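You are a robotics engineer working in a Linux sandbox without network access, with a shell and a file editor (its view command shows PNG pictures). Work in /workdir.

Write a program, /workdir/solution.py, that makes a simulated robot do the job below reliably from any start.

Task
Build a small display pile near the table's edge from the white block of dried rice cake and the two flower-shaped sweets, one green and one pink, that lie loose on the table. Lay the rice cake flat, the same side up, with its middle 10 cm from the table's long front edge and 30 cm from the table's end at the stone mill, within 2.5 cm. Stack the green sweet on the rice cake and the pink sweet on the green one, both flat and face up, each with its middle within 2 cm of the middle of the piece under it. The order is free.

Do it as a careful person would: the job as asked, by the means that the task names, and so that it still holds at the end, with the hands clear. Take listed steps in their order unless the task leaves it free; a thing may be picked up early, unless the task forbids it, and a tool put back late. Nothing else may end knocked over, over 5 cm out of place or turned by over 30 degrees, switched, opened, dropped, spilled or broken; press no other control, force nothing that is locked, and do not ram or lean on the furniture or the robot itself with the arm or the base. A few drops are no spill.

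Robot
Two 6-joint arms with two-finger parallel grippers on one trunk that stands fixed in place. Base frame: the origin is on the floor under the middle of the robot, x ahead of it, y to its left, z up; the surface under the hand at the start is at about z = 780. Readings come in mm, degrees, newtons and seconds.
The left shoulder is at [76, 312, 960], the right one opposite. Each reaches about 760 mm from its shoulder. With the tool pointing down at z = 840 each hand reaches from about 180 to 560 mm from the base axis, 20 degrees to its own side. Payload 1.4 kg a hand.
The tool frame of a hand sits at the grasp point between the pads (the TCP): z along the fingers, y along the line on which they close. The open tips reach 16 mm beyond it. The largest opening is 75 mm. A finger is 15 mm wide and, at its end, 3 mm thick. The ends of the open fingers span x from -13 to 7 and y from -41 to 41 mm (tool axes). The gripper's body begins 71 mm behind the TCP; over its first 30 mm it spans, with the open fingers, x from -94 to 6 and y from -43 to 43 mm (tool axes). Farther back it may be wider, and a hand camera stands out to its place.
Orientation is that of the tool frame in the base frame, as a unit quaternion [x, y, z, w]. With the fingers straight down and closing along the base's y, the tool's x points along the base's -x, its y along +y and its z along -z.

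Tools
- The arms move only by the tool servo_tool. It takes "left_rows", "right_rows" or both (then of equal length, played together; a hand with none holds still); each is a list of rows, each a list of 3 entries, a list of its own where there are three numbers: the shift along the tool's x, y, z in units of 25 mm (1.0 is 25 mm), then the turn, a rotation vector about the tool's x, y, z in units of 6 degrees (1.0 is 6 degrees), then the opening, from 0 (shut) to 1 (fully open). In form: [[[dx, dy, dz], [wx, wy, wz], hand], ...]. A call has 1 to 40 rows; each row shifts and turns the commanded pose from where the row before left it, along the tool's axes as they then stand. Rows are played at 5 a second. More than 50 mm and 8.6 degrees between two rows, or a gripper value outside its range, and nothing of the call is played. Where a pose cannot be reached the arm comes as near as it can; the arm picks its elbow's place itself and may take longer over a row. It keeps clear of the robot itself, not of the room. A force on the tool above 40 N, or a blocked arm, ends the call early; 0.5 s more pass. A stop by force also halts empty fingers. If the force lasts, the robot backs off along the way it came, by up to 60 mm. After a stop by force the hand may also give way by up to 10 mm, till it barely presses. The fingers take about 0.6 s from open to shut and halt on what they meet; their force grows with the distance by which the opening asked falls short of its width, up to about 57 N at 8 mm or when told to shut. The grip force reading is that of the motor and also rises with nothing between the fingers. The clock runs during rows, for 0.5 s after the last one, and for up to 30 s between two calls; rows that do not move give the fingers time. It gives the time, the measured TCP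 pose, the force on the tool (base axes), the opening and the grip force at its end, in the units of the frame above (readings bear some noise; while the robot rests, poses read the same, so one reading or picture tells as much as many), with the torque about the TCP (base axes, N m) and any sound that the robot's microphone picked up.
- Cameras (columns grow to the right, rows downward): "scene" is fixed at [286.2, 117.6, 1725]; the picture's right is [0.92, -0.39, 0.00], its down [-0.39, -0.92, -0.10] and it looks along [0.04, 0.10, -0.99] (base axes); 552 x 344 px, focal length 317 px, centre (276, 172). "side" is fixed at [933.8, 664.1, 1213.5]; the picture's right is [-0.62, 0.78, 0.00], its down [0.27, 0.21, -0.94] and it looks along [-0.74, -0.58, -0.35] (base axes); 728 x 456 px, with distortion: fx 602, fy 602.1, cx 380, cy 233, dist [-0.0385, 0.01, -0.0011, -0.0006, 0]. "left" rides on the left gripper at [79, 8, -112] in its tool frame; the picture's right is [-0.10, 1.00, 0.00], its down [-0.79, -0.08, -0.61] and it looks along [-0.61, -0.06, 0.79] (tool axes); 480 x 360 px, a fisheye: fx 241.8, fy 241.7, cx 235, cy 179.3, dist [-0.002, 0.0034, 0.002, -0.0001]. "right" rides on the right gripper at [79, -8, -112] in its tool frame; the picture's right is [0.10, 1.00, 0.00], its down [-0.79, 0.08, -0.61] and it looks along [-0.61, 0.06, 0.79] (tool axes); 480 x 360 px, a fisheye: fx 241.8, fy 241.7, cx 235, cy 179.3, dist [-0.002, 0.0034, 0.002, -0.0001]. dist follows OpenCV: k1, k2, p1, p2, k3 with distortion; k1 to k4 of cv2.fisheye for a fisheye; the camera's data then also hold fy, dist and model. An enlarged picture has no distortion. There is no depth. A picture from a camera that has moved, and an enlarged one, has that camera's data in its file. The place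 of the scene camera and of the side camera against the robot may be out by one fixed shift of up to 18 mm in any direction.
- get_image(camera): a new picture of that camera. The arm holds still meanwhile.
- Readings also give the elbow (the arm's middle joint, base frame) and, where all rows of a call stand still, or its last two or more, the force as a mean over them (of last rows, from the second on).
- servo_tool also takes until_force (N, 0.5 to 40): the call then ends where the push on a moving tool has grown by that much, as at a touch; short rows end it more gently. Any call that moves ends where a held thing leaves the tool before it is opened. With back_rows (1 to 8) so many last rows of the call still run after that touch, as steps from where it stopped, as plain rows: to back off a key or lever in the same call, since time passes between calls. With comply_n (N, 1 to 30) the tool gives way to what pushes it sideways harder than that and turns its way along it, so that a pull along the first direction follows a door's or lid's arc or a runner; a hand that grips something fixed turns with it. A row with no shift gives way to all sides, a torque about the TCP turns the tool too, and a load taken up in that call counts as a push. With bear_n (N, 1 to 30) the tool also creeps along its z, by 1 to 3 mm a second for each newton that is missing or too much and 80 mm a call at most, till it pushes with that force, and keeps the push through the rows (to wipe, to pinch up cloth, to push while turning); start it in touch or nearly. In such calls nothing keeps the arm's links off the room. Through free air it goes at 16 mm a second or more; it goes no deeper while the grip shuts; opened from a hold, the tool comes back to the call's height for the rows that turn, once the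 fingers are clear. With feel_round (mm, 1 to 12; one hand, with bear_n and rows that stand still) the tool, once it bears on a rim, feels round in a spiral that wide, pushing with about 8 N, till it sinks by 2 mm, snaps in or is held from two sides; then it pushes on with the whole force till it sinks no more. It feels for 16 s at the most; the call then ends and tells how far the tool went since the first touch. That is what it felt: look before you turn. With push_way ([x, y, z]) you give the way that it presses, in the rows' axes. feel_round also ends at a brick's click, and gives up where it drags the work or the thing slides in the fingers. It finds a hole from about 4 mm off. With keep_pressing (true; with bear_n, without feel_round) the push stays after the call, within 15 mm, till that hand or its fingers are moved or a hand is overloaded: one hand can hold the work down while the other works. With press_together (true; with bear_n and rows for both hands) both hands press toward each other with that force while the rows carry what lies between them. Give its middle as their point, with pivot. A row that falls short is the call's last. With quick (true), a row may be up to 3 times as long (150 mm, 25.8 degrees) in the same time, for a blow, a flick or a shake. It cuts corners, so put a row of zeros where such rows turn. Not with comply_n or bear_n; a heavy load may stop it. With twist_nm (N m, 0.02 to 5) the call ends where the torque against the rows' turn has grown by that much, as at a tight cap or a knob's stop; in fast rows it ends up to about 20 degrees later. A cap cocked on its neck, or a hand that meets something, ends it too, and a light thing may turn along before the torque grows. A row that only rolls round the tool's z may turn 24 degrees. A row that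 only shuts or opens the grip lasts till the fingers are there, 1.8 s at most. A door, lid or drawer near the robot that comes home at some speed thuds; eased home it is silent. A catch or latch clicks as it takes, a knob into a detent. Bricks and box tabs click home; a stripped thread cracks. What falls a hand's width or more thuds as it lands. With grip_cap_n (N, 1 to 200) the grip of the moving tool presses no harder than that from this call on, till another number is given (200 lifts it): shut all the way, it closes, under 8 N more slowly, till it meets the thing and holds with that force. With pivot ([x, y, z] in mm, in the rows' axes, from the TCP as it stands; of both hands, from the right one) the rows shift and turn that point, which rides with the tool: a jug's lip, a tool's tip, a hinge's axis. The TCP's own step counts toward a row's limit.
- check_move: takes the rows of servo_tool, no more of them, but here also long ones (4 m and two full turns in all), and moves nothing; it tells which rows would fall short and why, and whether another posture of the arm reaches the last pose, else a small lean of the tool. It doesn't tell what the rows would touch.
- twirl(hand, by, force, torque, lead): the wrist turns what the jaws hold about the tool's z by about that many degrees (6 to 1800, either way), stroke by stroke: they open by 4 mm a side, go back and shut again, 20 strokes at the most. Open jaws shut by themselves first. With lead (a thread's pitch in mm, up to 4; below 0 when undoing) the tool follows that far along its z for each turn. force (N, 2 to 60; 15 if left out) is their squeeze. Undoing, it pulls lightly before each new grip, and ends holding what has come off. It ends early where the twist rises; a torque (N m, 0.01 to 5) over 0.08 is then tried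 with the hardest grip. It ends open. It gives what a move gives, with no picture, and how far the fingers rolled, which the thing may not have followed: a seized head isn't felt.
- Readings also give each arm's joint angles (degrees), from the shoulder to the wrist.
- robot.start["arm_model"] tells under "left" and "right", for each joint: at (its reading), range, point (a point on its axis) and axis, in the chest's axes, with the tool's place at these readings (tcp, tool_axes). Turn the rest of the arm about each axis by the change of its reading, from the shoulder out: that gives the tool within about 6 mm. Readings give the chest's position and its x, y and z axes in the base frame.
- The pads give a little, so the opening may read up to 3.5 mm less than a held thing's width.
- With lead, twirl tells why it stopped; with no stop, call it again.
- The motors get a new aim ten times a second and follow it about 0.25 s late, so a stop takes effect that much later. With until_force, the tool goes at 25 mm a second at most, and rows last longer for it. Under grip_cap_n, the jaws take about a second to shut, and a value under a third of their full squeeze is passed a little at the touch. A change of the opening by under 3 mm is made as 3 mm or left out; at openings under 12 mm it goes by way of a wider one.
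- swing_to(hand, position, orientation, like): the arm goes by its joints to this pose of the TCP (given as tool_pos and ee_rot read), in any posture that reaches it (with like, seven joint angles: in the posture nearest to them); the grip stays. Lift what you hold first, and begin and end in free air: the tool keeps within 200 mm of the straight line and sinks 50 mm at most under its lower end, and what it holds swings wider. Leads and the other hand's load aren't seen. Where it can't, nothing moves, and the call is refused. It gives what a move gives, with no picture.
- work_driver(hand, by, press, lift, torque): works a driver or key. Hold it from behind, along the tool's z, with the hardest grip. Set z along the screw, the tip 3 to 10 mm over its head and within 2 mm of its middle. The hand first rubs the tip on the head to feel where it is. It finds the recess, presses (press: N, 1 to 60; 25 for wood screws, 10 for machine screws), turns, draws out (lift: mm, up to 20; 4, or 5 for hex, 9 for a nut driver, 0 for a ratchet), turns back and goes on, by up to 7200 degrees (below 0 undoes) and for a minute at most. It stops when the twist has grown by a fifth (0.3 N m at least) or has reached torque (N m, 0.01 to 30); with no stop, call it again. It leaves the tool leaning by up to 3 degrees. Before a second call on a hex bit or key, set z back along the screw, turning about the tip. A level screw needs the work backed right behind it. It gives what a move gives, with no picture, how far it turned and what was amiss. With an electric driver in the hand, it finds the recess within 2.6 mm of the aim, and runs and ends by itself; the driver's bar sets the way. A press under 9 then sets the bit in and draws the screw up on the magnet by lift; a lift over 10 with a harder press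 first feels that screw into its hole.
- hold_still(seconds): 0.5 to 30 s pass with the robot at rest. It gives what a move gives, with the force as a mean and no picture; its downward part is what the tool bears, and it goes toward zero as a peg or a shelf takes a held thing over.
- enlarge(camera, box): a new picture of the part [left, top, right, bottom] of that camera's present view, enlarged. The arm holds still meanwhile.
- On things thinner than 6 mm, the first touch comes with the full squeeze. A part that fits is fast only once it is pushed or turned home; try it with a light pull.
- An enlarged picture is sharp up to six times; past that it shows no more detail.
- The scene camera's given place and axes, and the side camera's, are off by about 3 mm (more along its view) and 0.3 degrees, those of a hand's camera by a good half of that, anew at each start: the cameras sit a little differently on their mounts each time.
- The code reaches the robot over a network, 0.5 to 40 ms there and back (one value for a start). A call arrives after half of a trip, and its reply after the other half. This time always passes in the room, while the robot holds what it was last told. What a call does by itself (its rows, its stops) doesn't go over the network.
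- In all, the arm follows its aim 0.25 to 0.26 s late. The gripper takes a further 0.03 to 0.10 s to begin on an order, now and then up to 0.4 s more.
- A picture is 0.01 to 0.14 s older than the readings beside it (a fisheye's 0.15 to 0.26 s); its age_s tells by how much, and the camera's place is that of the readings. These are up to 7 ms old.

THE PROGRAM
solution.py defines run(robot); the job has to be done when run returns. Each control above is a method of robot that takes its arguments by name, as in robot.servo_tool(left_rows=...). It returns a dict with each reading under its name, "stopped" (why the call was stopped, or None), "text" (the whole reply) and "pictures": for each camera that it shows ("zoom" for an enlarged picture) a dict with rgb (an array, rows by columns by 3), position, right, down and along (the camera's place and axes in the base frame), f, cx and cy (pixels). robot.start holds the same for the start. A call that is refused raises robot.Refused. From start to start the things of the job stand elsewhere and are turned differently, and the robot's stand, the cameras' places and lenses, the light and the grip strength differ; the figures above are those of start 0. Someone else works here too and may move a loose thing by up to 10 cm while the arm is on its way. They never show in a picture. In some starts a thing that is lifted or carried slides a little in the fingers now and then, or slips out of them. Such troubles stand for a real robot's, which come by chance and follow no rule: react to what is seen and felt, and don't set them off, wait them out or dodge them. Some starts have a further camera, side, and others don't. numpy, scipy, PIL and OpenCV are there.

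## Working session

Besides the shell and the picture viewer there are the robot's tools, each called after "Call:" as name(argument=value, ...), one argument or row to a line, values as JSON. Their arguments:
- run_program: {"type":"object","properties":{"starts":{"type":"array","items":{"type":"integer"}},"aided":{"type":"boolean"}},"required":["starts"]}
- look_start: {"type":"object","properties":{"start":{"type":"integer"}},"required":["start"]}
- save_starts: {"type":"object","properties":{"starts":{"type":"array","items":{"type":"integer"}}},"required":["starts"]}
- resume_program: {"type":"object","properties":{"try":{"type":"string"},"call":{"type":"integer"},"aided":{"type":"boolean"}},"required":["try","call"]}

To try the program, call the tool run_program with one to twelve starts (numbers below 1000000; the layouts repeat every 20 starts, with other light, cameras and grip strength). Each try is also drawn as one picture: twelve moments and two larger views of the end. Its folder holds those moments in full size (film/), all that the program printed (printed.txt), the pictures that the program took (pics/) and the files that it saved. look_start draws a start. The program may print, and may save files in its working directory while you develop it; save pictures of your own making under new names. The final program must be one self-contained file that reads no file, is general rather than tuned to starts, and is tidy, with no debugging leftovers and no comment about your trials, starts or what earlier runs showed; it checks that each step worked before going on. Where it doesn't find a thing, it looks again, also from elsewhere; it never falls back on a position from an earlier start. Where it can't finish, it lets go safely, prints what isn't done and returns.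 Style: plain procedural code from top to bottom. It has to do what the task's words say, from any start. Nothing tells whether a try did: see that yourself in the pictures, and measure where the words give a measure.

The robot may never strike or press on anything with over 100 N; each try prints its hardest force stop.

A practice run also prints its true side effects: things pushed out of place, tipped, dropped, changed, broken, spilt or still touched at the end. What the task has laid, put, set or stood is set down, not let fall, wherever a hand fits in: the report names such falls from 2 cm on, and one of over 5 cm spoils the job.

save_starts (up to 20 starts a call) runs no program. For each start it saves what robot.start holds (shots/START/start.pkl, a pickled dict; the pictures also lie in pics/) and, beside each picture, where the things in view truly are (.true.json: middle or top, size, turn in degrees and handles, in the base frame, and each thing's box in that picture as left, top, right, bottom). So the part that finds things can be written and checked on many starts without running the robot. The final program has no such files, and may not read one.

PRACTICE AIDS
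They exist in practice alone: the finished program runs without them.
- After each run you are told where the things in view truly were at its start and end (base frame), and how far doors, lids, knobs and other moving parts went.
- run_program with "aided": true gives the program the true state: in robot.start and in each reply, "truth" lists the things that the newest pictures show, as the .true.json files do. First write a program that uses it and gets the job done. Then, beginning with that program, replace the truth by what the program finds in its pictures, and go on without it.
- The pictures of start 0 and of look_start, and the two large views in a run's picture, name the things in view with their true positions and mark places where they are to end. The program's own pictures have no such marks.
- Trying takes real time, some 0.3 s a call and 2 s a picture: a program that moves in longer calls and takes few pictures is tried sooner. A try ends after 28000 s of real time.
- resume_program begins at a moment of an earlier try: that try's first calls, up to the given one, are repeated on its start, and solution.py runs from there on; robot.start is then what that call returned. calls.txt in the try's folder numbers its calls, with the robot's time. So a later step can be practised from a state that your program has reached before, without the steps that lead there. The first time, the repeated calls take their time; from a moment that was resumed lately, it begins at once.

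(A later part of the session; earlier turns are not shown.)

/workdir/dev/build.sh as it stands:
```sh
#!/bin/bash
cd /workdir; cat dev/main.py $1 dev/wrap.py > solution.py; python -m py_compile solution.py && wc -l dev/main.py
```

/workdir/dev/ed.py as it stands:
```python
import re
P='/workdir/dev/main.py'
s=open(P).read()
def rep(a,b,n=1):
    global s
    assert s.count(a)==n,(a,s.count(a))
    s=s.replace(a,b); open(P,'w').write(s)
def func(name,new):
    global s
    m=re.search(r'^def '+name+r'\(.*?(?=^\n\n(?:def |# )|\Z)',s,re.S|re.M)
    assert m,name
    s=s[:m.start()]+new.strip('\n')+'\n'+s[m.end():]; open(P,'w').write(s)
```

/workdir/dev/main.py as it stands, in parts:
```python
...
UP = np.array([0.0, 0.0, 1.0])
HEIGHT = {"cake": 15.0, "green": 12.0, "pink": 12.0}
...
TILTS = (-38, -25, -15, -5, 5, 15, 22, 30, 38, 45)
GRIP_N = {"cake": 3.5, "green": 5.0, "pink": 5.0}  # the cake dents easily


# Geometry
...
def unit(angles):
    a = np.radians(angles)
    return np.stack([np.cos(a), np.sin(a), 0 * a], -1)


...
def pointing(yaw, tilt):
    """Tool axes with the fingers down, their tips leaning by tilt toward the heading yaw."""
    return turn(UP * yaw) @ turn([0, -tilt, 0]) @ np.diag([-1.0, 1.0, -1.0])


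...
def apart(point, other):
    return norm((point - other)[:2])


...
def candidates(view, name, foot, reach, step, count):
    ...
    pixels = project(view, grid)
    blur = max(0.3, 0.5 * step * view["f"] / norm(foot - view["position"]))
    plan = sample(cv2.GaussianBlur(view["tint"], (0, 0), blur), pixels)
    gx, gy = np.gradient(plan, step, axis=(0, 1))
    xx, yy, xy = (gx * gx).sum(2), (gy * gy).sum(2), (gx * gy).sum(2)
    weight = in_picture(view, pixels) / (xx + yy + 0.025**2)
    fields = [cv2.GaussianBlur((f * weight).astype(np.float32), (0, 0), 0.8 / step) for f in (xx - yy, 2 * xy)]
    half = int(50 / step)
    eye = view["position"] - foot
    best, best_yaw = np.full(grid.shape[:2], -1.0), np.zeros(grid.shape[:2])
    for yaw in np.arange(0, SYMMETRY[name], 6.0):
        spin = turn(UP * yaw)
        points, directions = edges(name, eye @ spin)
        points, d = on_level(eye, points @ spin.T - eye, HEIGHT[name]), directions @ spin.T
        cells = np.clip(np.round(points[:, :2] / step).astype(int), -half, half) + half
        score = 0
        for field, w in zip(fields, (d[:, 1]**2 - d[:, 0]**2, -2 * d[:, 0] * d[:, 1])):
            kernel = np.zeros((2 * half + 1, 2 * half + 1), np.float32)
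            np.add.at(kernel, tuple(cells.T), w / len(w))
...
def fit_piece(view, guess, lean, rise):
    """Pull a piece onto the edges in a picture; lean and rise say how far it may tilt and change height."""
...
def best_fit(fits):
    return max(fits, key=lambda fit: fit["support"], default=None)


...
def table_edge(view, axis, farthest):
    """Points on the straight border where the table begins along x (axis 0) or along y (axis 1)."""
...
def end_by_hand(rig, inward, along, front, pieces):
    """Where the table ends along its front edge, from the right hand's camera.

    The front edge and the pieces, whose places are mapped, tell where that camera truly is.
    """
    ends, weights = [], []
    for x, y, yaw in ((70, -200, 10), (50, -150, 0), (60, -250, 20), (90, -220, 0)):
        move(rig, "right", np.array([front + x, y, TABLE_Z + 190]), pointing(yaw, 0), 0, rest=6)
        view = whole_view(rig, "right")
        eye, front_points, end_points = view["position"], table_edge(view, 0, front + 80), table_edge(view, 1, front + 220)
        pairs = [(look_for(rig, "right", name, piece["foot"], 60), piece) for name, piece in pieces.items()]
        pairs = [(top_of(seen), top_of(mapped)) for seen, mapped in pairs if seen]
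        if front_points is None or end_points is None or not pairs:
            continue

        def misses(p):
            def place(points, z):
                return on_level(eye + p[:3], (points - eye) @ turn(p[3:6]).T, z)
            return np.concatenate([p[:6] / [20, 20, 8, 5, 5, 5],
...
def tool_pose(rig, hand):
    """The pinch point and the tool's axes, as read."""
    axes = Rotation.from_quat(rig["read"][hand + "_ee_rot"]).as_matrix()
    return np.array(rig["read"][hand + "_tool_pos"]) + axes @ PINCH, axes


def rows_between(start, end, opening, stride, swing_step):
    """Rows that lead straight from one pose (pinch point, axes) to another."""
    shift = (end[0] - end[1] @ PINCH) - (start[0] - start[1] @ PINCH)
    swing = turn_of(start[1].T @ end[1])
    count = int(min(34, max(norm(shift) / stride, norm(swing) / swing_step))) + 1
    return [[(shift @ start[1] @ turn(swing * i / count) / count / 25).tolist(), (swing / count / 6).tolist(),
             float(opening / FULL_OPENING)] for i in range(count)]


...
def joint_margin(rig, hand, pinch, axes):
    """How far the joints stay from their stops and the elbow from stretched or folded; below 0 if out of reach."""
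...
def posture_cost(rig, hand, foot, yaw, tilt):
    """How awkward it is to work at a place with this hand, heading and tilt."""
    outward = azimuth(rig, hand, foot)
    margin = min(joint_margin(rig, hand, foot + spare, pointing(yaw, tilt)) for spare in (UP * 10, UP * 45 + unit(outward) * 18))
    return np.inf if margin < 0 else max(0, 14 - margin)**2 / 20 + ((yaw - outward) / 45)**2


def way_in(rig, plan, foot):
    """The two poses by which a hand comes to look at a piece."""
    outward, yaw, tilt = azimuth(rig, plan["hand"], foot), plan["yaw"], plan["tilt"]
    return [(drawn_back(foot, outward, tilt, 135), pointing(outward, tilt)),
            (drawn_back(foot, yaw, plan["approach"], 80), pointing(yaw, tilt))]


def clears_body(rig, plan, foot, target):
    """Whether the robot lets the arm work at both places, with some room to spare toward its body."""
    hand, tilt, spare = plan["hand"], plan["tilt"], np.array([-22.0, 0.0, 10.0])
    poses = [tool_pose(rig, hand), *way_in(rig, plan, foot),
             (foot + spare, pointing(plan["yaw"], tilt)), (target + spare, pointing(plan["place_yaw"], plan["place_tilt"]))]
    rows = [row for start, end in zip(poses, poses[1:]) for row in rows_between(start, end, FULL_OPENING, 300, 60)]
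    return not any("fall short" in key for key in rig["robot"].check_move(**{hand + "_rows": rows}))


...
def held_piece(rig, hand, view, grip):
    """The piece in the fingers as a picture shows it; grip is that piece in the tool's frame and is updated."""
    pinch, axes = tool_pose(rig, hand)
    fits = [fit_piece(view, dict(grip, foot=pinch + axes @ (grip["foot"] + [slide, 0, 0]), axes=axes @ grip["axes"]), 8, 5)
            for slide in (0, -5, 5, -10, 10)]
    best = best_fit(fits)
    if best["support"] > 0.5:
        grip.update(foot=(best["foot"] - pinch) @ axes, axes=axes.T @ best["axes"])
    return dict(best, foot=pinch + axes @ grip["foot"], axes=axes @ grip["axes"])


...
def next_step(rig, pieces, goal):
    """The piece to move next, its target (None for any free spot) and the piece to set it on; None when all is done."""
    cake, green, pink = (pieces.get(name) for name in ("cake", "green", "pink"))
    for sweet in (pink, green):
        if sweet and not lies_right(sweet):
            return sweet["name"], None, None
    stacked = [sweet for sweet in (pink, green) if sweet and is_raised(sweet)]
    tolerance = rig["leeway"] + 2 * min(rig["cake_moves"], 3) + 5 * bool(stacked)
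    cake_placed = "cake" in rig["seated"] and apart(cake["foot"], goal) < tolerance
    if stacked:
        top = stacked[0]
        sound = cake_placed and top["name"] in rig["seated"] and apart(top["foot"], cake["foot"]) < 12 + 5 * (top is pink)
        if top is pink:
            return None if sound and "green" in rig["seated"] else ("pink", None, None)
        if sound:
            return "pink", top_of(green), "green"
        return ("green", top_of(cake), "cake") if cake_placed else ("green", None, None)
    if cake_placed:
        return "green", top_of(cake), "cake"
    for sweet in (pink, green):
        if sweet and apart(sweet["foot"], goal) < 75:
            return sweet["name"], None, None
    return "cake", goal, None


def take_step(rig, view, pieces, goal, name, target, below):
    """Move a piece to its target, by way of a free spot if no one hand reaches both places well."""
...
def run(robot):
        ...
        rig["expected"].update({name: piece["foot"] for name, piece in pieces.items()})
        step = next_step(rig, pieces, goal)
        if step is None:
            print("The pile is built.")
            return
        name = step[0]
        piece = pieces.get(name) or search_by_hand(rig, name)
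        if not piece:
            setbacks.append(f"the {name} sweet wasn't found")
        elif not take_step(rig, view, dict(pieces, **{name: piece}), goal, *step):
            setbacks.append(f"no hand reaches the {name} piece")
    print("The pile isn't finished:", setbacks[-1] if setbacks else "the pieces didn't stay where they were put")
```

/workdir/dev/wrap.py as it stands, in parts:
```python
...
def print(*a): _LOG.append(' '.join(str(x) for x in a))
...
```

Call:
run_program(
  starts=[715,716,717,718,740,103,256,709,736,735],
  aided=true,
)

```text
start 715: the program ran to its end; ended at 29 s after 27 calls; force stops 0; side effects: none; picture: runs/031_start715/film.png
truly, at the start (base frame, mm): dried rice cake middle [407.0, 151.0, 787.0], turned 59.0 degrees; table front strip top [360.0, 330.0, 780.0], turned -90.0 degrees; pressed sugar sweet middle [467.0, -80.0, 786.0], turned 37.0 degrees; pressed sugar sweet middle [269.0, 16.0, 786.0], turned -159.0 degrees; teaspoon middle [515.0, 130.0, 787.0], turned -84.0 degrees; tin lid middle [580.0, -120.0, 859.0], turned -98.0 degrees; wooden paddle middle [525.0, 332.0, 784.0], turned -86.0 degrees; soybean tin middle [580.0, -120.0, 822.0], turned -98.0 degrees; kitchen timer dial middle [610.0, 240.0, 828.0], turned to 0.0 degrees (shut 0.0, open 355.0); kitchen timer middle [610.0, 240.0, 797.0], turned -90.0 degrees; tin lid middle [580.0, -330.0, 859.0], turned -98.0 degrees; tin lid middle [605.0, 410.0, 859.0], turned -98.0 degrees; soybean flour tin middle [580.0, -330.0, 822.0], turned -98.0 degrees; induction plate heat dial middle [689.0, 90.0, 817.0], turned to 210.0 degrees (shut 210.0, open 0.0)
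truly, at the end (base frame, mm): dried rice cake middle [407.0, 151.0, 787.0], turned 59.0 degrees; table front strip top [360.0, 330.0, 780.0], turned -90.0 degrees; pressed sugar sweet middle [467.0, -80.0, 786.0], turned 37.0 degrees; pressed sugar sweet middle [269.0, 16.0, 786.0], turned -159.0 degrees; kitchen scale tare button middle [582.0, 510.0, 799.0], slid to -0.0 (shut 0.0, open 2.0); tin lid middle [605.0, 410.0, 859.0], turned -98.0 degrees; tin lid middle [580.0, -330.0, 859.0], turned -98.0 degrees; matcha tin middle [605.0, 410.0, 822.0], turned -98.0 degrees; wooden paddle middle [525.0, 332.0, 784.0], turned -86.0 degrees; soybean flour tin middle [580.0, -330.0, 822.0], turned -98.0 degrees; kitchen scale middle [665.0, 570.0, 789.0], turned -87.0 degrees
truly, parts that move: kitchen timer dial turns from 0 (shut) to 355 (open) degrees: 0 at the start, 0 to 0 on the way, 0 at the end; induction plate heat dial turns from 210 (shut) to 0 (open) degrees: 210 at the start, 210 to 210 on the way, 210 at the end; kitchen scale tare button slides from 0 (shut) to 2 (open) mm: -0 at the start, -0 to -0 on the way, -0 at the end
48 lines;   > find_goal [ 321.7 -123.3  780. ]

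start 716: the program ran to its end; ended at 29 s after 27 calls; force stops 0; side effects: none; picture: runs/031_start716/film.png
truly, at the start (base frame, mm): dried rice cake middle [403.0, 211.0, 787.0], turned 133.0 degrees; table front strip top [460.0, 330.0, 780.0], turned -90.0 degrees; pressed sugar sweet middle [472.0, 80.0, 786.0], turned 56.0 degrees; pressed sugar sweet middle [415.0, 99.0, 786.0], turned -119.0 degrees; teaspoon middle [615.0, 130.0, 787.0], turned -84.0 degrees; wooden paddle middle [625.0, 332.0, 784.0], turned -86.0 degrees; tin lid middle [680.0, -120.0, 859.0], turned -98.0 degrees; soybean tin middle [680.0, -120.0, 822.0], turned -98.0 degrees; kitchen timer dial middle [710.0, 240.0, 828.0], turned to 0.0 degrees (shut 0.0, open 355.0); kitchen timer middle [710.0, 240.0, 797.0], turned -90.0 degrees; tin lid middle [705.0, 410.0, 859.0], turned -98.0 degrees; tin lid middle [680.0, -330.0, 859.0], turned -98.0 degrees; matcha tin middle [705.0, 410.0, 822.0], turned -98.0 degrees
truly, at the end (base frame, mm): dried rice cake middle [403.0, 211.0, 787.0], turned 133.0 degrees; table front strip top [460.0, 330.0, 780.0], turned -90.0 degrees; pressed sugar sweet middle [472.0, 80.0, 786.0], turned 56.0 degrees; pressed sugar sweet middle [415.0, 99.0, 786.0], turned -119.0 degrees; kitchen scale tare button middle [682.0, 511.0, 799.0], slid to -0.0 (shut 0.0, open 2.0)
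truly, parts that move: kitchen timer dial turns from 0 (shut) to 355 (open) degrees: 0 at the start, 0 to 0 on the way, 0 at the end; kitchen scale tare button slides from 0 (shut) to 2 (open) mm: -0 at the start, -0 to -0 on the way, -0 at the end
48 lines;   > find_goal [ 419.1 -119.7  780. ]

start 717: the program ran to its end; ended at 29 s after 27 calls; force stops 0; side effects: none; picture: runs/031_start717/film.png
truly, at the start (base frame, mm): dried rice cake middle [257.0, 144.0, 787.0], turned -81.0 degrees; table front strip top [360.0, 280.0, 780.0], turned -90.0 degrees; pressed sugar sweet middle [419.0, -1.0, 786.0], turned 132.0 degrees; pressed sugar sweet middle [277.0, 58.0, 786.0], turned -104.0 degrees; teaspoon middle [515.0, 80.0, 787.0], turned -84.0 degrees; tin lid middle [580.0, -170.0, 859.0], turned -98.0 degrees; wooden paddle middle [525.0, 282.0, 784.0], turned -86.0 degrees; soybean tin middle [580.0, -170.0, 822.0], turned -98.0 degrees; kitchen timer dial middle [610.0, 190.0, 828.0], turned to 0.0 degrees (shut 0.0, open 355.0); kitchen timer middle [610.0, 190.0, 797.0], turned -90.0 degrees; tin lid middle [605.0, 360.0, 859.0], turned -98.0 degrees; tin lid middle [580.0, -380.0, 859.0], turned -98.0 degrees; induction plate heat dial middle [689.0, 40.0, 817.0], turned to 210.0 degrees (shut 210.0, open 0.0); matcha tin middle [605.0, 360.0, 822.0], turned -98.0 degrees; soybean flour tin middle [580.0, -380.0, 822.0], turned -98.0 degrees
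truly, at the end (base frame, mm): dried rice cake middle [257.0, 144.0, 787.0], turned -81.0 degrees; table front strip top [360.0, 280.0, 780.0], turned -90.0 degrees; pressed sugar sweet middle [419.0, -1.0, 786.0], turned 132.0 degrees; pressed sugar sweet middle [277.0, 58.0, 786.0], turned -104.0 degrees; tin lid middle [580.0, -380.0, 859.0], turned -98.0 degrees; kitchen scale tare button middle [582.0, 460.0, 799.0], slid to -0.0 (shut 0.0, open 2.0); soybean flour tin middle [580.0, -380.0, 822.0], turned -98.0 degrees; tin lid middle [605.0, 360.0, 859.0], turned -98.0 degrees; matcha tin middle [605.0, 360.0, 822.0], turned -98.0 degrees; wooden paddle middle [525.0, 282.0, 784.0], turned -86.0 degrees; kitchen scale middle [665.0, 520.0, 789.0], turned -87.0 degrees
truly, parts that move: kitchen timer dial turns from 0 (shut) to 355 (open) degrees: 0 at the start, 0 to 0 on the way, 0 at the end; induction plate heat dial turns from 210 (shut) to 0 (open) degrees: 210 at the start, 210 to 210 on the way, 210 at the end; kitchen scale tare button slides from 0 (shut) to 2 (open) mm: -0 at the start, -0 to -0 on the way, -0 at the end
48 lines;   > find_goal [ 332.5 -169.1  780. ]

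start 718: the program ran to its end; ended at 29 s after 27 calls; force stops 0; side effects: none; picture: runs/031_start718/film.png
truly, at the start (base frame, mm): dried rice cake middle [386.0, 186.0, 787.0], turned -26.0 degrees; table front strip top [410.0, 330.0, 780.0], turned -90.0 degrees; pressed sugar sweet middle [426.0, 95.0, 786.0], turned 137.0 degrees; pressed sugar sweet middle [301.0, 87.0, 786.0], turned -114.0 degrees; teaspoon middle [565.0, 130.0, 787.0], turned -84.0 degrees; wooden paddle middle [575.0, 332.0, 784.0], turned -86.0 degrees; tin lid middle [630.0, -120.0, 859.0], turned -98.0 degrees; kitchen timer dial middle [660.0, 240.0, 828.0], turned to 0.0 degrees (shut 0.0, open 355.0); soybean tin middle [630.0, -120.0, 822.0], turned -98.0 degrees; kitchen timer middle [660.0, 240.0, 797.0], turned -90.0 degrees; tin lid middle [655.0, 410.0, 859.0], turned -98.0 degrees; matcha tin middle [655.0, 410.0, 822.0], turned -98.0 degrees; tin lid middle [630.0, -330.0, 859.0], turned -98.0 degrees; soybean flour tin middle [630.0, -330.0, 822.0], turned -98.0 degrees; induction plate heat dial middle [739.0, 90.0, 817.0], turned to 210.0 degrees (shut 210.0, open 0.0)
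truly, at the end (base frame, mm): dried rice cake middle [386.0, 186.0, 787.0], turned -26.0 degrees; table front strip top [410.0, 330.0, 780.0], turned -90.0 degrees; pressed sugar sweet middle [426.0, 95.0, 786.0], turned 137.0 degrees; pressed sugar sweet middle [301.0, 87.0, 786.0], turned -114.0 degrees; kitchen scale tare button middle [632.0, 511.0, 799.0], slid to -0.0 (shut 0.0, open 2.0); tin lid middle [655.0, 410.0, 859.0], turned -98.0 degrees; tin lid middle [630.0, -330.0, 859.0], turned -98.0 degrees; wooden paddle middle [575.0, 332.0, 784.0], turned -86.0 degrees; matcha tin middle [655.0, 410.0, 822.0], turned -98.0 degrees; soybean flour tin middle [630.0, -330.0, 822.0], turned -98.0 degrees
truly, parts that move: kitchen timer dial turns from 0 (shut) to 355 (open) degrees: 0 at the start, 0 to 0 on the way, 0 at the end; induction plate heat dial turns from 210 (shut) to 0 (open) degrees: 210 at the start, 210 to 210 on the way, 210 at the end; kitchen scale tare button slides from 0 (shut) to 2 (open) mm: -0 at the start, -0 to -0 on the way, -0 at the end
48 lines;   > find_goal [ 383.  -119.8  780. ]

start 740: the program ran to its end; ended at 28 s after 27 calls; force stops 0; side effects: none; picture: runs/031_start740/film.png
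truly, at the start (base frame, mm): dried rice cake middle [491.0, 127.0, 787.0], turned 112.0 degrees; table front strip top [460.0, 380.0, 780.0], turned -90.0 degrees; pressed sugar sweet middle [529.0, -61.0, 786.0], turned 80.0 degrees; pressed sugar sweet middle [505.0, 36.0, 786.0], turned 40.0 degrees; wooden paddle middle [625.0, 382.0, 784.0], turned -86.0 degrees; tin lid middle [705.0, 460.0, 859.0], turned -98.0 degrees; matcha tin middle [705.0, 460.0, 822.0], turned -98.0 degrees; tin lid middle [680.0, -70.0, 859.0], turned -98.0 degrees; tin lid middle [680.0, -280.0, 859.0], turned -98.0 degrees; soybean tin middle [680.0, -70.0, 822.0], turned -98.0 degrees; soybean flour tin middle [680.0, -280.0, 822.0], turned -98.0 degrees
truly, at the end (base frame, mm): dried rice cake middle [491.0, 127.0, 787.0], turned 112.0 degrees; table front strip top [460.0, 380.0, 780.0], turned -90.0 degrees; pressed sugar sweet middle [529.0, -61.0, 786.0], turned 80.0 degrees; pressed sugar sweet middle [505.0, 36.0, 786.0], turned 40.0 degrees; wooden paddle middle [625.0, 382.0, 784.0], turned -86.0 degrees; tin lid middle [705.0, 460.0, 859.0], turned -98.0 degrees
truly, parts that move: kitchen scale tare button slides from 0 (shut) to 2 (open) mm: -0 at the start, -0 to -0 on the way, -0 at the end
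48 lines;   > find_goal [421.1 -69.  780. ]

start 103: the program ran to its end; ended at 29 s after 27 calls; force stops 0; side effects: none; picture: runs/031_start103/film.png
truly, at the start (base frame, mm): dried rice cake middle [521.0, 207.0, 787.0], turned -140.0 degrees; table front strip top [460.0, 380.0, 780.0], turned -90.0 degrees; pressed sugar sweet middle [552.0, 53.0, 786.0], turned -15.0 degrees; pressed sugar sweet middle [340.0, 149.0, 786.0], turned -179.0 degrees; tin lid middle [680.0, -70.0, 859.0], turned -98.0 degrees; soybean tin middle [680.0, -70.0, 822.0], turned -98.0 degrees; teaspoon middle [615.0, 180.0, 787.0], turned -84.0 degrees; tin lid middle [680.0, -280.0, 859.0], turned -98.0 degrees; soybean flour tin middle [680.0, -280.0, 822.0], turned -98.0 degrees
truly, at the end (base frame, mm): dried rice cake middle [521.0, 207.0, 787.0], turned -140.0 degrees; table front strip top [460.0, 380.0, 780.0], turned -90.0 degrees; pressed sugar sweet middle [552.0, 53.0, 786.0], turned -15.0 degrees; pressed sugar sweet middle [340.0, 149.0, 786.0], turned -179.0 degrees; wooden paddle middle [625.0, 382.0, 784.0], turned -86.0 degrees
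48 lines;   > find_goal [429.  -56.1 780. ]

start 256: the program ran to its end; ended at 30 s after 27 calls; force stops 0; side effects: none; picture: runs/031_start256/film.png
truly, at the start (base frame, mm): dried rice cake middle [403.0, 211.0, 787.0], turned 133.0 degrees; table front strip top [460.0, 330.0, 780.0], turned -90.0 degrees; pressed sugar sweet middle [472.0, 80.0, 786.0], turned 56.0 degrees; pressed sugar sweet middle [415.0, 99.0, 786.0], turned -119.0 degrees; teaspoon middle [615.0, 130.0, 787.0], turned -84.0 degrees; wooden paddle middle [625.0, 332.0, 784.0], turned -86.0 degrees; tin lid middle [680.0, -120.0, 859.0], turned -98.0 degrees; soybean tin middle [680.0, -120.0, 822.0], turned -98.0 degrees; kitchen timer dial middle [710.0, 240.0, 828.0], turned to 0.0 degrees (shut 0.0, open 355.0)
truly, at the end (base frame, mm): dried rice cake middle [403.0, 211.0, 787.0], turned 133.0 degrees; table front strip top [460.0, 330.0, 780.0], turned -90.0 degrees; pressed sugar sweet middle [472.0, 80.0, 786.0], turned 56.0 degrees; pressed sugar sweet middle [415.0, 99.0, 786.0], turned -119.0 degrees
truly, parts that move: kitchen timer dial turns from 0 (shut) to 355 (open) degrees: 0 at the start, 0 to 0 on the way, 0 at the end; kitchen scale tare button slides from 0 (shut) to 2 (open) mm: -0 at the start, -0 to -0 on the way, -0 at the end
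48 lines;   > find_goal [ 422.8 -127.7  780. ]

start 709: the program ran to its end; ended at 30 s after 27 calls; force stops 0; side effects: none; picture: runs/031_start709/film.png
truly, at the start (base frame, mm): dried rice cake middle [391.0, 187.0, 787.0], turned 42.0 degrees; table front strip top [460.0, 330.0, 780.0], turned -90.0 degrees; pressed sugar sweet middle [550.0, 99.0, 786.0], turned -120.0 degrees; pressed sugar sweet middle [366.0, 88.0, 786.0], turned 117.0 degrees; teaspoon middle [615.0, 130.0, 787.0], turned -84.0 degrees; wooden paddle middle [625.0, 332.0, 784.0], turned -86.0 degrees; tin lid middle [680.0, -120.0, 859.0], turned -98.0 degrees; kitchen timer dial middle [710.0, 240.0, 828.0], turned to 0.0 degrees (shut 0.0, open 355.0); soybean tin middle [680.0, -120.0, 822.0], turned -98.0 degrees; kitchen timer middle [710.0, 240.0, 797.0], turned -90.0 degrees; tin lid middle [705.0, 410.0, 859.0], turned -98.0 degrees; tin lid middle [680.0, -330.0, 859.0], turned -98.0 degrees; matcha tin middle [705.0, 410.0, 822.0], turned -98.0 degrees
truly, at the end (base frame, mm): dried rice cake middle [391.0, 187.0, 787.0], turned 42.0 degrees; table front strip top [460.0, 330.0, 780.0], turned -90.0 degrees; pressed sugar sweet middle [550.0, 99.0, 786.0], turned -120.0 degrees; pressed sugar sweet middle [366.0, 88.0, 786.0], turned 117.0 degrees; kitchen scale tare button middle [682.0, 511.0, 799.0], slid to -0.0 (shut 0.0, open 2.0)
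truly, parts that move: kitchen timer dial turns from 0 (shut) to 355 (open) degrees: 0 at the start, 0 to 0 on the way, 0 at the end; kitchen scale tare button slides from 0 (shut) to 2 (open) mm: -0 at the start, -0 to -0 on the way, -0 at the end
48 lines;   > find_goal [ 424.1 -126.2  780. ]

start 736: the program ran to its end; ended at 29 s after 27 calls; force stops 0; side effects: none; picture: runs/031_start736/film.png
truly, at the start (base frame, mm): dried rice cake middle [403.0, 211.0, 787.0], turned 133.0 degrees; table front strip top [460.0, 330.0, 780.0], turned -90.0 degrees; pressed sugar sweet middle [472.0, 80.0, 786.0], turned 56.0 degrees; pressed sugar sweet middle [415.0, 99.0, 786.0], turned -119.0 degrees; teaspoon middle [615.0, 130.0, 787.0], turned -84.0 degrees; wooden paddle middle [625.0, 332.0, 784.0], turned -86.0 degrees; tin lid middle [680.0, -120.0, 859.0], turned -98.0 degrees; soybean tin middle [680.0, -120.0, 822.0], turned -98.0 degrees; kitchen timer dial middle [710.0, 240.0, 828.0], turned to 0.0 degrees (shut 0.0, open 355.0); kitchen timer middle [710.0, 240.0, 797.0], turned -90.0 degrees; tin lid middle [680.0, -330.0, 859.0], turned -98.0 degrees; tin lid middle [705.0, 410.0, 859.0], turned -98.0 degrees; soybean flour tin middle [680.0, -330.0, 822.0], turned -98.0 degrees; matcha tin middle [705.0, 410.0, 822.0], turned -98.0 degrees
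truly, at the end (base frame, mm): dried rice cake middle [403.0, 211.0, 787.0], turned 133.0 degrees; table front strip top [460.0, 330.0, 780.0], turned -90.0 degrees; pressed sugar sweet middle [472.0, 80.0, 786.0], turned 56.0 degrees; pressed sugar sweet middle [415.0, 99.0, 786.0], turned -119.0 degrees; kitchen scale tare button middle [682.0, 511.0, 799.0], slid to -0.0 (shut 0.0, open 2.0)
truly, parts that move: kitchen timer dial turns from 0 (shut) to 355 (open) degrees: 0 at the start, 0 to 0 on the way, 0 at the end; kitchen scale tare button slides from 0 (shut) to 2 (open) mm: -0 at the start, -0 to -0 on the way, -0 at the end
48 lines;   > find_goal [ 415.1 -112.1  780. ]

start 735: the program ran to its end; ended at 7 s after 6 calls; force stops 0; side effects: none; picture: runs/031_start735/film.png
truly, at the start (base frame, mm): dried rice cake middle [407.0, 151.0, 787.0], turned 59.0 degrees; table front strip top [360.0, 330.0, 780.0], turned -90.0 degrees; pressed sugar sweet middle [467.0, -80.0, 786.0], turned 37.0 degrees; pressed sugar sweet middle [269.0, 16.0, 786.0], turned -159.0 degrees; tin lid middle [580.0, -120.0, 859.0], turned -98.0 degrees; soybean tin middle [580.0, -120.0, 822.0], turned -98.0 degrees; tin lid middle [580.0, -330.0, 859.0], turned -98.0 degrees; tin lid middle [605.0, 410.0, 859.0], turned -98.0 degrees; wooden paddle middle [525.0, 332.0, 784.0], turned -86.0 degrees; soybean flour tin middle [580.0, -330.0, 822.0], turned -98.0 degrees; kitchen scale tare button middle [582.0, 510.0, 799.0], slid to -0.0 (shut 0.0, open 2.0); matcha tin middle [605.0, 410.0, 822.0], turned -98.0 degrees; teaspoon middle [515.0, 130.0, 787.0], turned -84.0 degrees; kitchen timer dial middle [610.0, 240.0, 828.0],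 turned to 0.0 degrees (shut 0.0, open 355.0)
truly, at the end (base frame, mm): dried rice cake middle [407.0, 151.0, 787.0], turned 59.0 degrees; table front strip top [360.0, 330.0, 780.0], turned -90.0 degrees; pressed sugar sweet middle [467.0, -80.0, 786.0], turned 37.0 degrees; pressed sugar sweet middle [269.0, 16.0, 786.0], turned -159.0 degrees; kitchen scale tare button middle [582.0, 510.0, 799.0], slid to -0.0 (shut 0.0, open 2.0); tin lid middle [580.0, -330.0, 859.0], turned -98.0 degrees; tin lid middle [605.0, 410.0, 859.0], turned -98.0 degrees; wooden paddle middle [525.0, 332.0, 784.0], turned -86.0 degrees; soybean flour tin middle [580.0, -330.0, 822.0], turned -98.0 degrees; matcha tin middle [605.0, 410.0, 822.0], turned -98.0 degrees; kitchen scale middle [665.0, 570.0, 789.0], turned -87.0 degrees
truly, parts that move: kitchen scale tare button slides from 0 (shut) to 2 (open) mm: -0 at the start, -0 to -0 on the way, -0 at the end; kitchen timer dial turns from 0 (shut) to 355 (open) degrees: 0 at the start, 0 to 0 on the way, 0 at the end
10 lines;   > find_goal [ 320.6 -112.3  780. ]
```

```bash
cd /workdir; python dev/err.py 031; for d in runs/031_*; do echo $d; grep -h -E "EBHFIT|end_by_hand" $d/dbg.txt; done
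```

```text
031 103 EBH goal err [0.7 5.5] placed []
031 256 EBH goal err [0.6 3.9] placed []
031 709 EBH goal err [-0.6 -3.2] placed []
031 715 EBH goal err [-0.4  5.5] placed []
031 716 EBH goal err [ 1. 11.] placed []
031 717 EBH goal err [-0.6 -1.7] placed []
031 718 EBH goal err [0.1 3.1] placed []
031 735     goal err [-1.4 -2.9] placed []
031 736 EBH goal err [-1.8  2.4] placed []
031 740 EBH goal err [0.1 2. ] placed []
runs/031_start103
EBHFIT [2.6, 4.9, -8.0, 1.6, -1.5, -0.1, -356.7] cost 2.3 sd 2.7
EBHFIT [5.5, 9.0, -6.9, 1.2, -1.0, -0.2, -354.8] cost 4.3 sd 3.5
EBHFIT [5.6, 10.0, -8.7, 1.2, -1.3, -0.0, -356.2] cost 4.2 sd 2.4
EBHFIT [6.3, 7.4, -7.7, 1.3, -1.3, -0.0, -356.0] cost 3.0 sd 2.7
  > end_by_hand -356.0527558483384
runs/031_start256
EBHFIT [8.6, -20.1, 4.1, -1.5, 3.2, 2.6, -432.6] cost 3.4 sd 4.8
EBHFIT [10.6, -17.0, 0.3, -2.1, 3.0, 2.6, -427.2] cost 2.7 sd 5.8
EBHFIT [11.6, -13.0, 0.8, -1.3, 3.4, 2.8, -428.8] cost 2.8 sd 4.1
EBHFIT [9.3, -15.0, 1.9, -1.4, 3.3, 2.5, -429.5] cost 2.8 sd 4.8
  > end_by_hand -429.66498743593957
runs/031_start709
EBHFIT [7.2, -7.6, -4.6, 0.5, -1.0, 2.5, -427.0] cost 4.5 sd 4.6
EBHFIT [6.0, -7.2, -4.5, 0.6, -0.8, 2.3, -426.4] cost 3.7 sd 6.4
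EBHFIT [8.3, -7.6, -5.2, 0.6, -0.9, 2.6, -427.9] cost 2.9 sd 3.7
EBHFIT [7.5, -9.7, -4.0, 0.5, -0.9, 2.4, -428.1] cost 2.6 sd 4.4
  > end_by_hand -427.538796159974
runs/031_start715
EBHFIT [10.4, -11.8, 4.7, 0.4, 4.3, -0.9, -422.6] cost 3.9 sd 2.5
EBHFIT [15.4, -17.0, 0.4, 0.4, 4.8, -0.8, -413.7] cost 3.0 sd 8.7
EBHFIT [10.5, -9.9, -0.3, 1.6, 4.4, -0.8, -420.3] cost 2.8 sd 5.5
EBHFIT [10.7, -11.6, 5.3, 1.0, 4.3, -1.0, -423.9] cost 2.9 sd 2.5
  > end_by_hand -422.62052456627987
runs/031_start716
EBHFIT [11.1, -9.0, -4.6, -1.7, 3.3, 2.4, -417.7] cost 3.9 sd 4.7
EBHFIT [9.6, -12.4, -3.8, -2.4, 2.9, 2.5, -420.0] cost 3.5 sd 5.9
EBHFIT [9.0, -8.0, -4.7, -1.3, 3.1, 2.7, -420.8] cost 3.5 sd 4.1
EBHFIT [7.7, -10.3, -2.8, -1.6, 3.3, 2.4, -421.7] cost 3.5 sd 4.9
  > end_by_hand -420.06165362932165
runs/031_start717
EBHFIT [12.3, 1.8, -3.6, -0.0, -0.7, 0.6, -466.6] cost 4.4 sd 5.3
EBHFIT [12.9, 4.9, -1.3, -0.6, -0.6, 0.5, -469.4] cost 1.6 sd 7.3
EBHFIT [10.8, 3.7, -2.9, -0.3, -0.8, 0.6, -467.0] cost 2.1 sd 4.4
EBHFIT [12.6, 7.3, 1.4, -1.2, -0.6, 0.4, -472.6] cost 1.6 sd 5.2
  > end_by_hand -468.64441259343243
runs/031_start718
EBHFIT [2.7, 4.7, -12.0, 1.9, -4.8, -2.6, -418.4] cost 4.0 sd 5.4
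EBHFIT [4.3, 5.3, -8.2, 2.3, -4.3, -2.7, -421.4] cost 4.3 sd 7.2
EBHFIT [2.1, 5.0, -11.9, 1.4, -4.9, -2.5, -419.4] cost 4.2 sd 4.4
EBHFIT [4.7, 2.9, -9.9, 1.3, -4.9, -2.5, -421.0] cost 3.5 sd 5.3
  > end_by_hand -419.83211851970503
runs/031_start735
runs/031_start736
EBHFIT [2.9, -0.8, 1.0, -2.1, 3.0, 2.3, -411.2] cost 3.2 sd 4.8
EBHFIT [3.0, -1.9, -0.2, -2.6, 2.8, 2.3, -410.0] cost 3.4 sd 5.9
EBHFIT [5.1, 1.5, 1.2, -1.7, 3.4, 2.5, -412.7] cost 2.9 sd 4.2
EBHFIT [1.3, -0.8, 2.2, -1.9, 3.2, 2.1, -413.7] cost 2.5 sd 4.8
  > end_by_hand -412.1293373903643
runs/031_start740
EBHFIT [9.5, -7.8, 1.9, -0.4, 2.7, 3.1, -371.0] cost 2.4 sd 2.3
EBHFIT [9.8, -8.3, 0.6, -0.6, 2.7, 3.0, -368.5] cost 2.4 sd 3.0
EBHFIT [9.5, -6.4, -1.7, 0.2, 2.5, 3.1, -369.1] cost 2.5 sd 1.9
EBHFIT [9.0, -7.7, 0.8, 0.0, 2.8, 3.0, -368.9] cost 2.7 sd 2.2
  > end_by_hand -369.4209894482787
```

```bash
cd /workdir/dev && python - <<'E'
from ed import *
rep('count = int(min(34, max(','count = int(min(33, max(')
rep('''GRIP_N = {"cake": 3.5, "green": 5.0, "pink": 5.0}  # the cake dents easily
''','''GRIP_N = {"cake": 3.5, "green": 5.0, "pink": 5.0}  # the cake dents easily
WORDS = {"cake": "the rice cake", "green": "the green sweet", "pink": "the pink sweet"}
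''')
rep('''            setbacks.append(f"the {name} sweet wasn't found")
        elif not take_step(rig, view, dict(pieces, **{name: piece}), goal, *step):
            setbacks.append(f"no hand reaches the {name} piece")
    print("The pile isn't finished:", setbacks[-1] if setbacks else "the pieces didn't stay where they were put")
''','''            setbacks.append(WORDS[name] + " wasn't found")
        elif take_step(rig, view, dict(pieces, **{name: piece}), goal, *step):
            setbacks.clear()
        else:
            setbacks.append("no hand reaches " + WORDS[name])
    print("The pile isn't finished:", setbacks[-1] if setbacks else "the pieces didn't stay where they were put")
    for name in HEIGHT:
        if name not in rig["seated"]:
            print("Not set in its place:", WORDS[name])
''')
rep('''        eye, front_points, end_points = view["position"], table_edge(view, 0, front + 80), table_edge(view, 1, front + 220)
''','''        eye = view["position"]
        front_points, end_points = table_edge(view, 0, front + 80), table_edge(view, 1, front + 220)
''')
rep('''    margin = min(joint_margin(rig, hand, foot + spare, pointing(yaw, tilt)) for spare in (UP * 10, UP * 45 + unit(outward) * 18))
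''','''    spares = UP * 10, UP * 45 + unit(outward) * 18
    margin = min(joint_margin(rig, hand, foot + spare, pointing(yaw, tilt)) for spare in spares)
''')
rep('''    poses = [tool_pose(rig, hand), *way_in(rig, plan, foot),
             (foot + spare, pointing(plan["yaw"], tilt)), (target + spare, pointing(plan["place_yaw"], plan["place_tilt"]))]
''','''    poses = [tool_pose(rig, hand), *way_in(rig, plan, foot), (foot + spare, pointing(plan["yaw"], tilt)),
             (target + spare, pointing(plan["place_yaw"], plan["place_tilt"]))]
''')
rep('''    fits = [fit_piece(view, dict(grip, foot=pinch + axes @ (grip["foot"] + [slide, 0, 0]), axes=axes @ grip["axes"]), 8, 5)
            for slide in (0, -5, 5, -10, 10)]
    best = best_fit(fits)
''','''    feet = [pinch + axes @ (grip["foot"] + [slide, 0, 0]) for slide in (0, -5, 5, -10, 10)]
    best = best_fit(fit_piece(view, dict(grip, foot=foot, axes=axes @ grip["axes"]), 8, 5) for foot in feet)
''')
rep('''        sound = cake_placed and top["name"] in rig["seated"] and apart(top["foot"], cake["foot"]) < 12 + 5 * (top is pink)
''','''        centred = apart(top["foot"], cake["foot"]) < 12 + 5 * (top is pink)
        sound = cake_placed and centred and top["name"] in rig["seated"]
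''')
E
cd /workdir; awk 'length>120{print FILENAME": "FNR": "length}' dev/main.py; python -m pyflakes dev/main.py 2>/dev/null; dev/build.sh; cat dev/score.py; ls runs/031_start715
```

```text
971 dev/main.py
import sys,re,glob,numpy as np
for d in sorted(glob.glob(f'/workdir/runs/{sys.argv[1]}_start*'),key=lambda d:int(d.split('start')[1])):
    t=open(d+'/dbg.txt').read()
    L=t.split('\n')
    steps=[]
    for l in L:
        if '> next_step' in l: steps.append(l.split('next_step ')[1][:60].split(',')[0].strip('[')+('*' if 'None, None' in l and '[' not in l.split('next_step [')[-1] else ''))
        if '> plan_carry {' in l:
            p=eval(l.split('plan_carry')[1]);steps[-1]+=f":{p['hand'][0]}{p['tilt']:.0f}"+(f">{p['place_tilt']:.0f}" if p['tilt']!=p['place_tilt'] else '')
        if '> reach_round None' in l: steps[-1]+='!R'
        if '> bring_over None' in l: steps[-1]+='!B'
        if '> well_seated False' in l: steps[-1]+='!S'
        if '> carry False' in l: steps[-1]+='!'
        if '> inspect' in l: steps.append('[I '+('None' if 'inspect None' in l else re.search(r'up\[[^\]]*\]',l).group(0).replace(' ','_')+re.search(r's0\.\d+',l).group(0))+']')
        if '> turn_over' in l: steps[-1]+='T'+('!' if 'False' in l else '')
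        if 'end_by_hand' in l: steps.append('EBH')
    flags=set(re.findall(r"heard: \w+|short by|Traceback",t))|set(m[:50] for m in re.findall(r"j\[[^\]]*\] ([a-z][^\[\n]*)",t))
    print(d.split('start')[1],' '.join(steps),flags or '')
calls.txt
dbg.txt
film
film.png
fits.pkl
pics
printed.txt
solution.py
```

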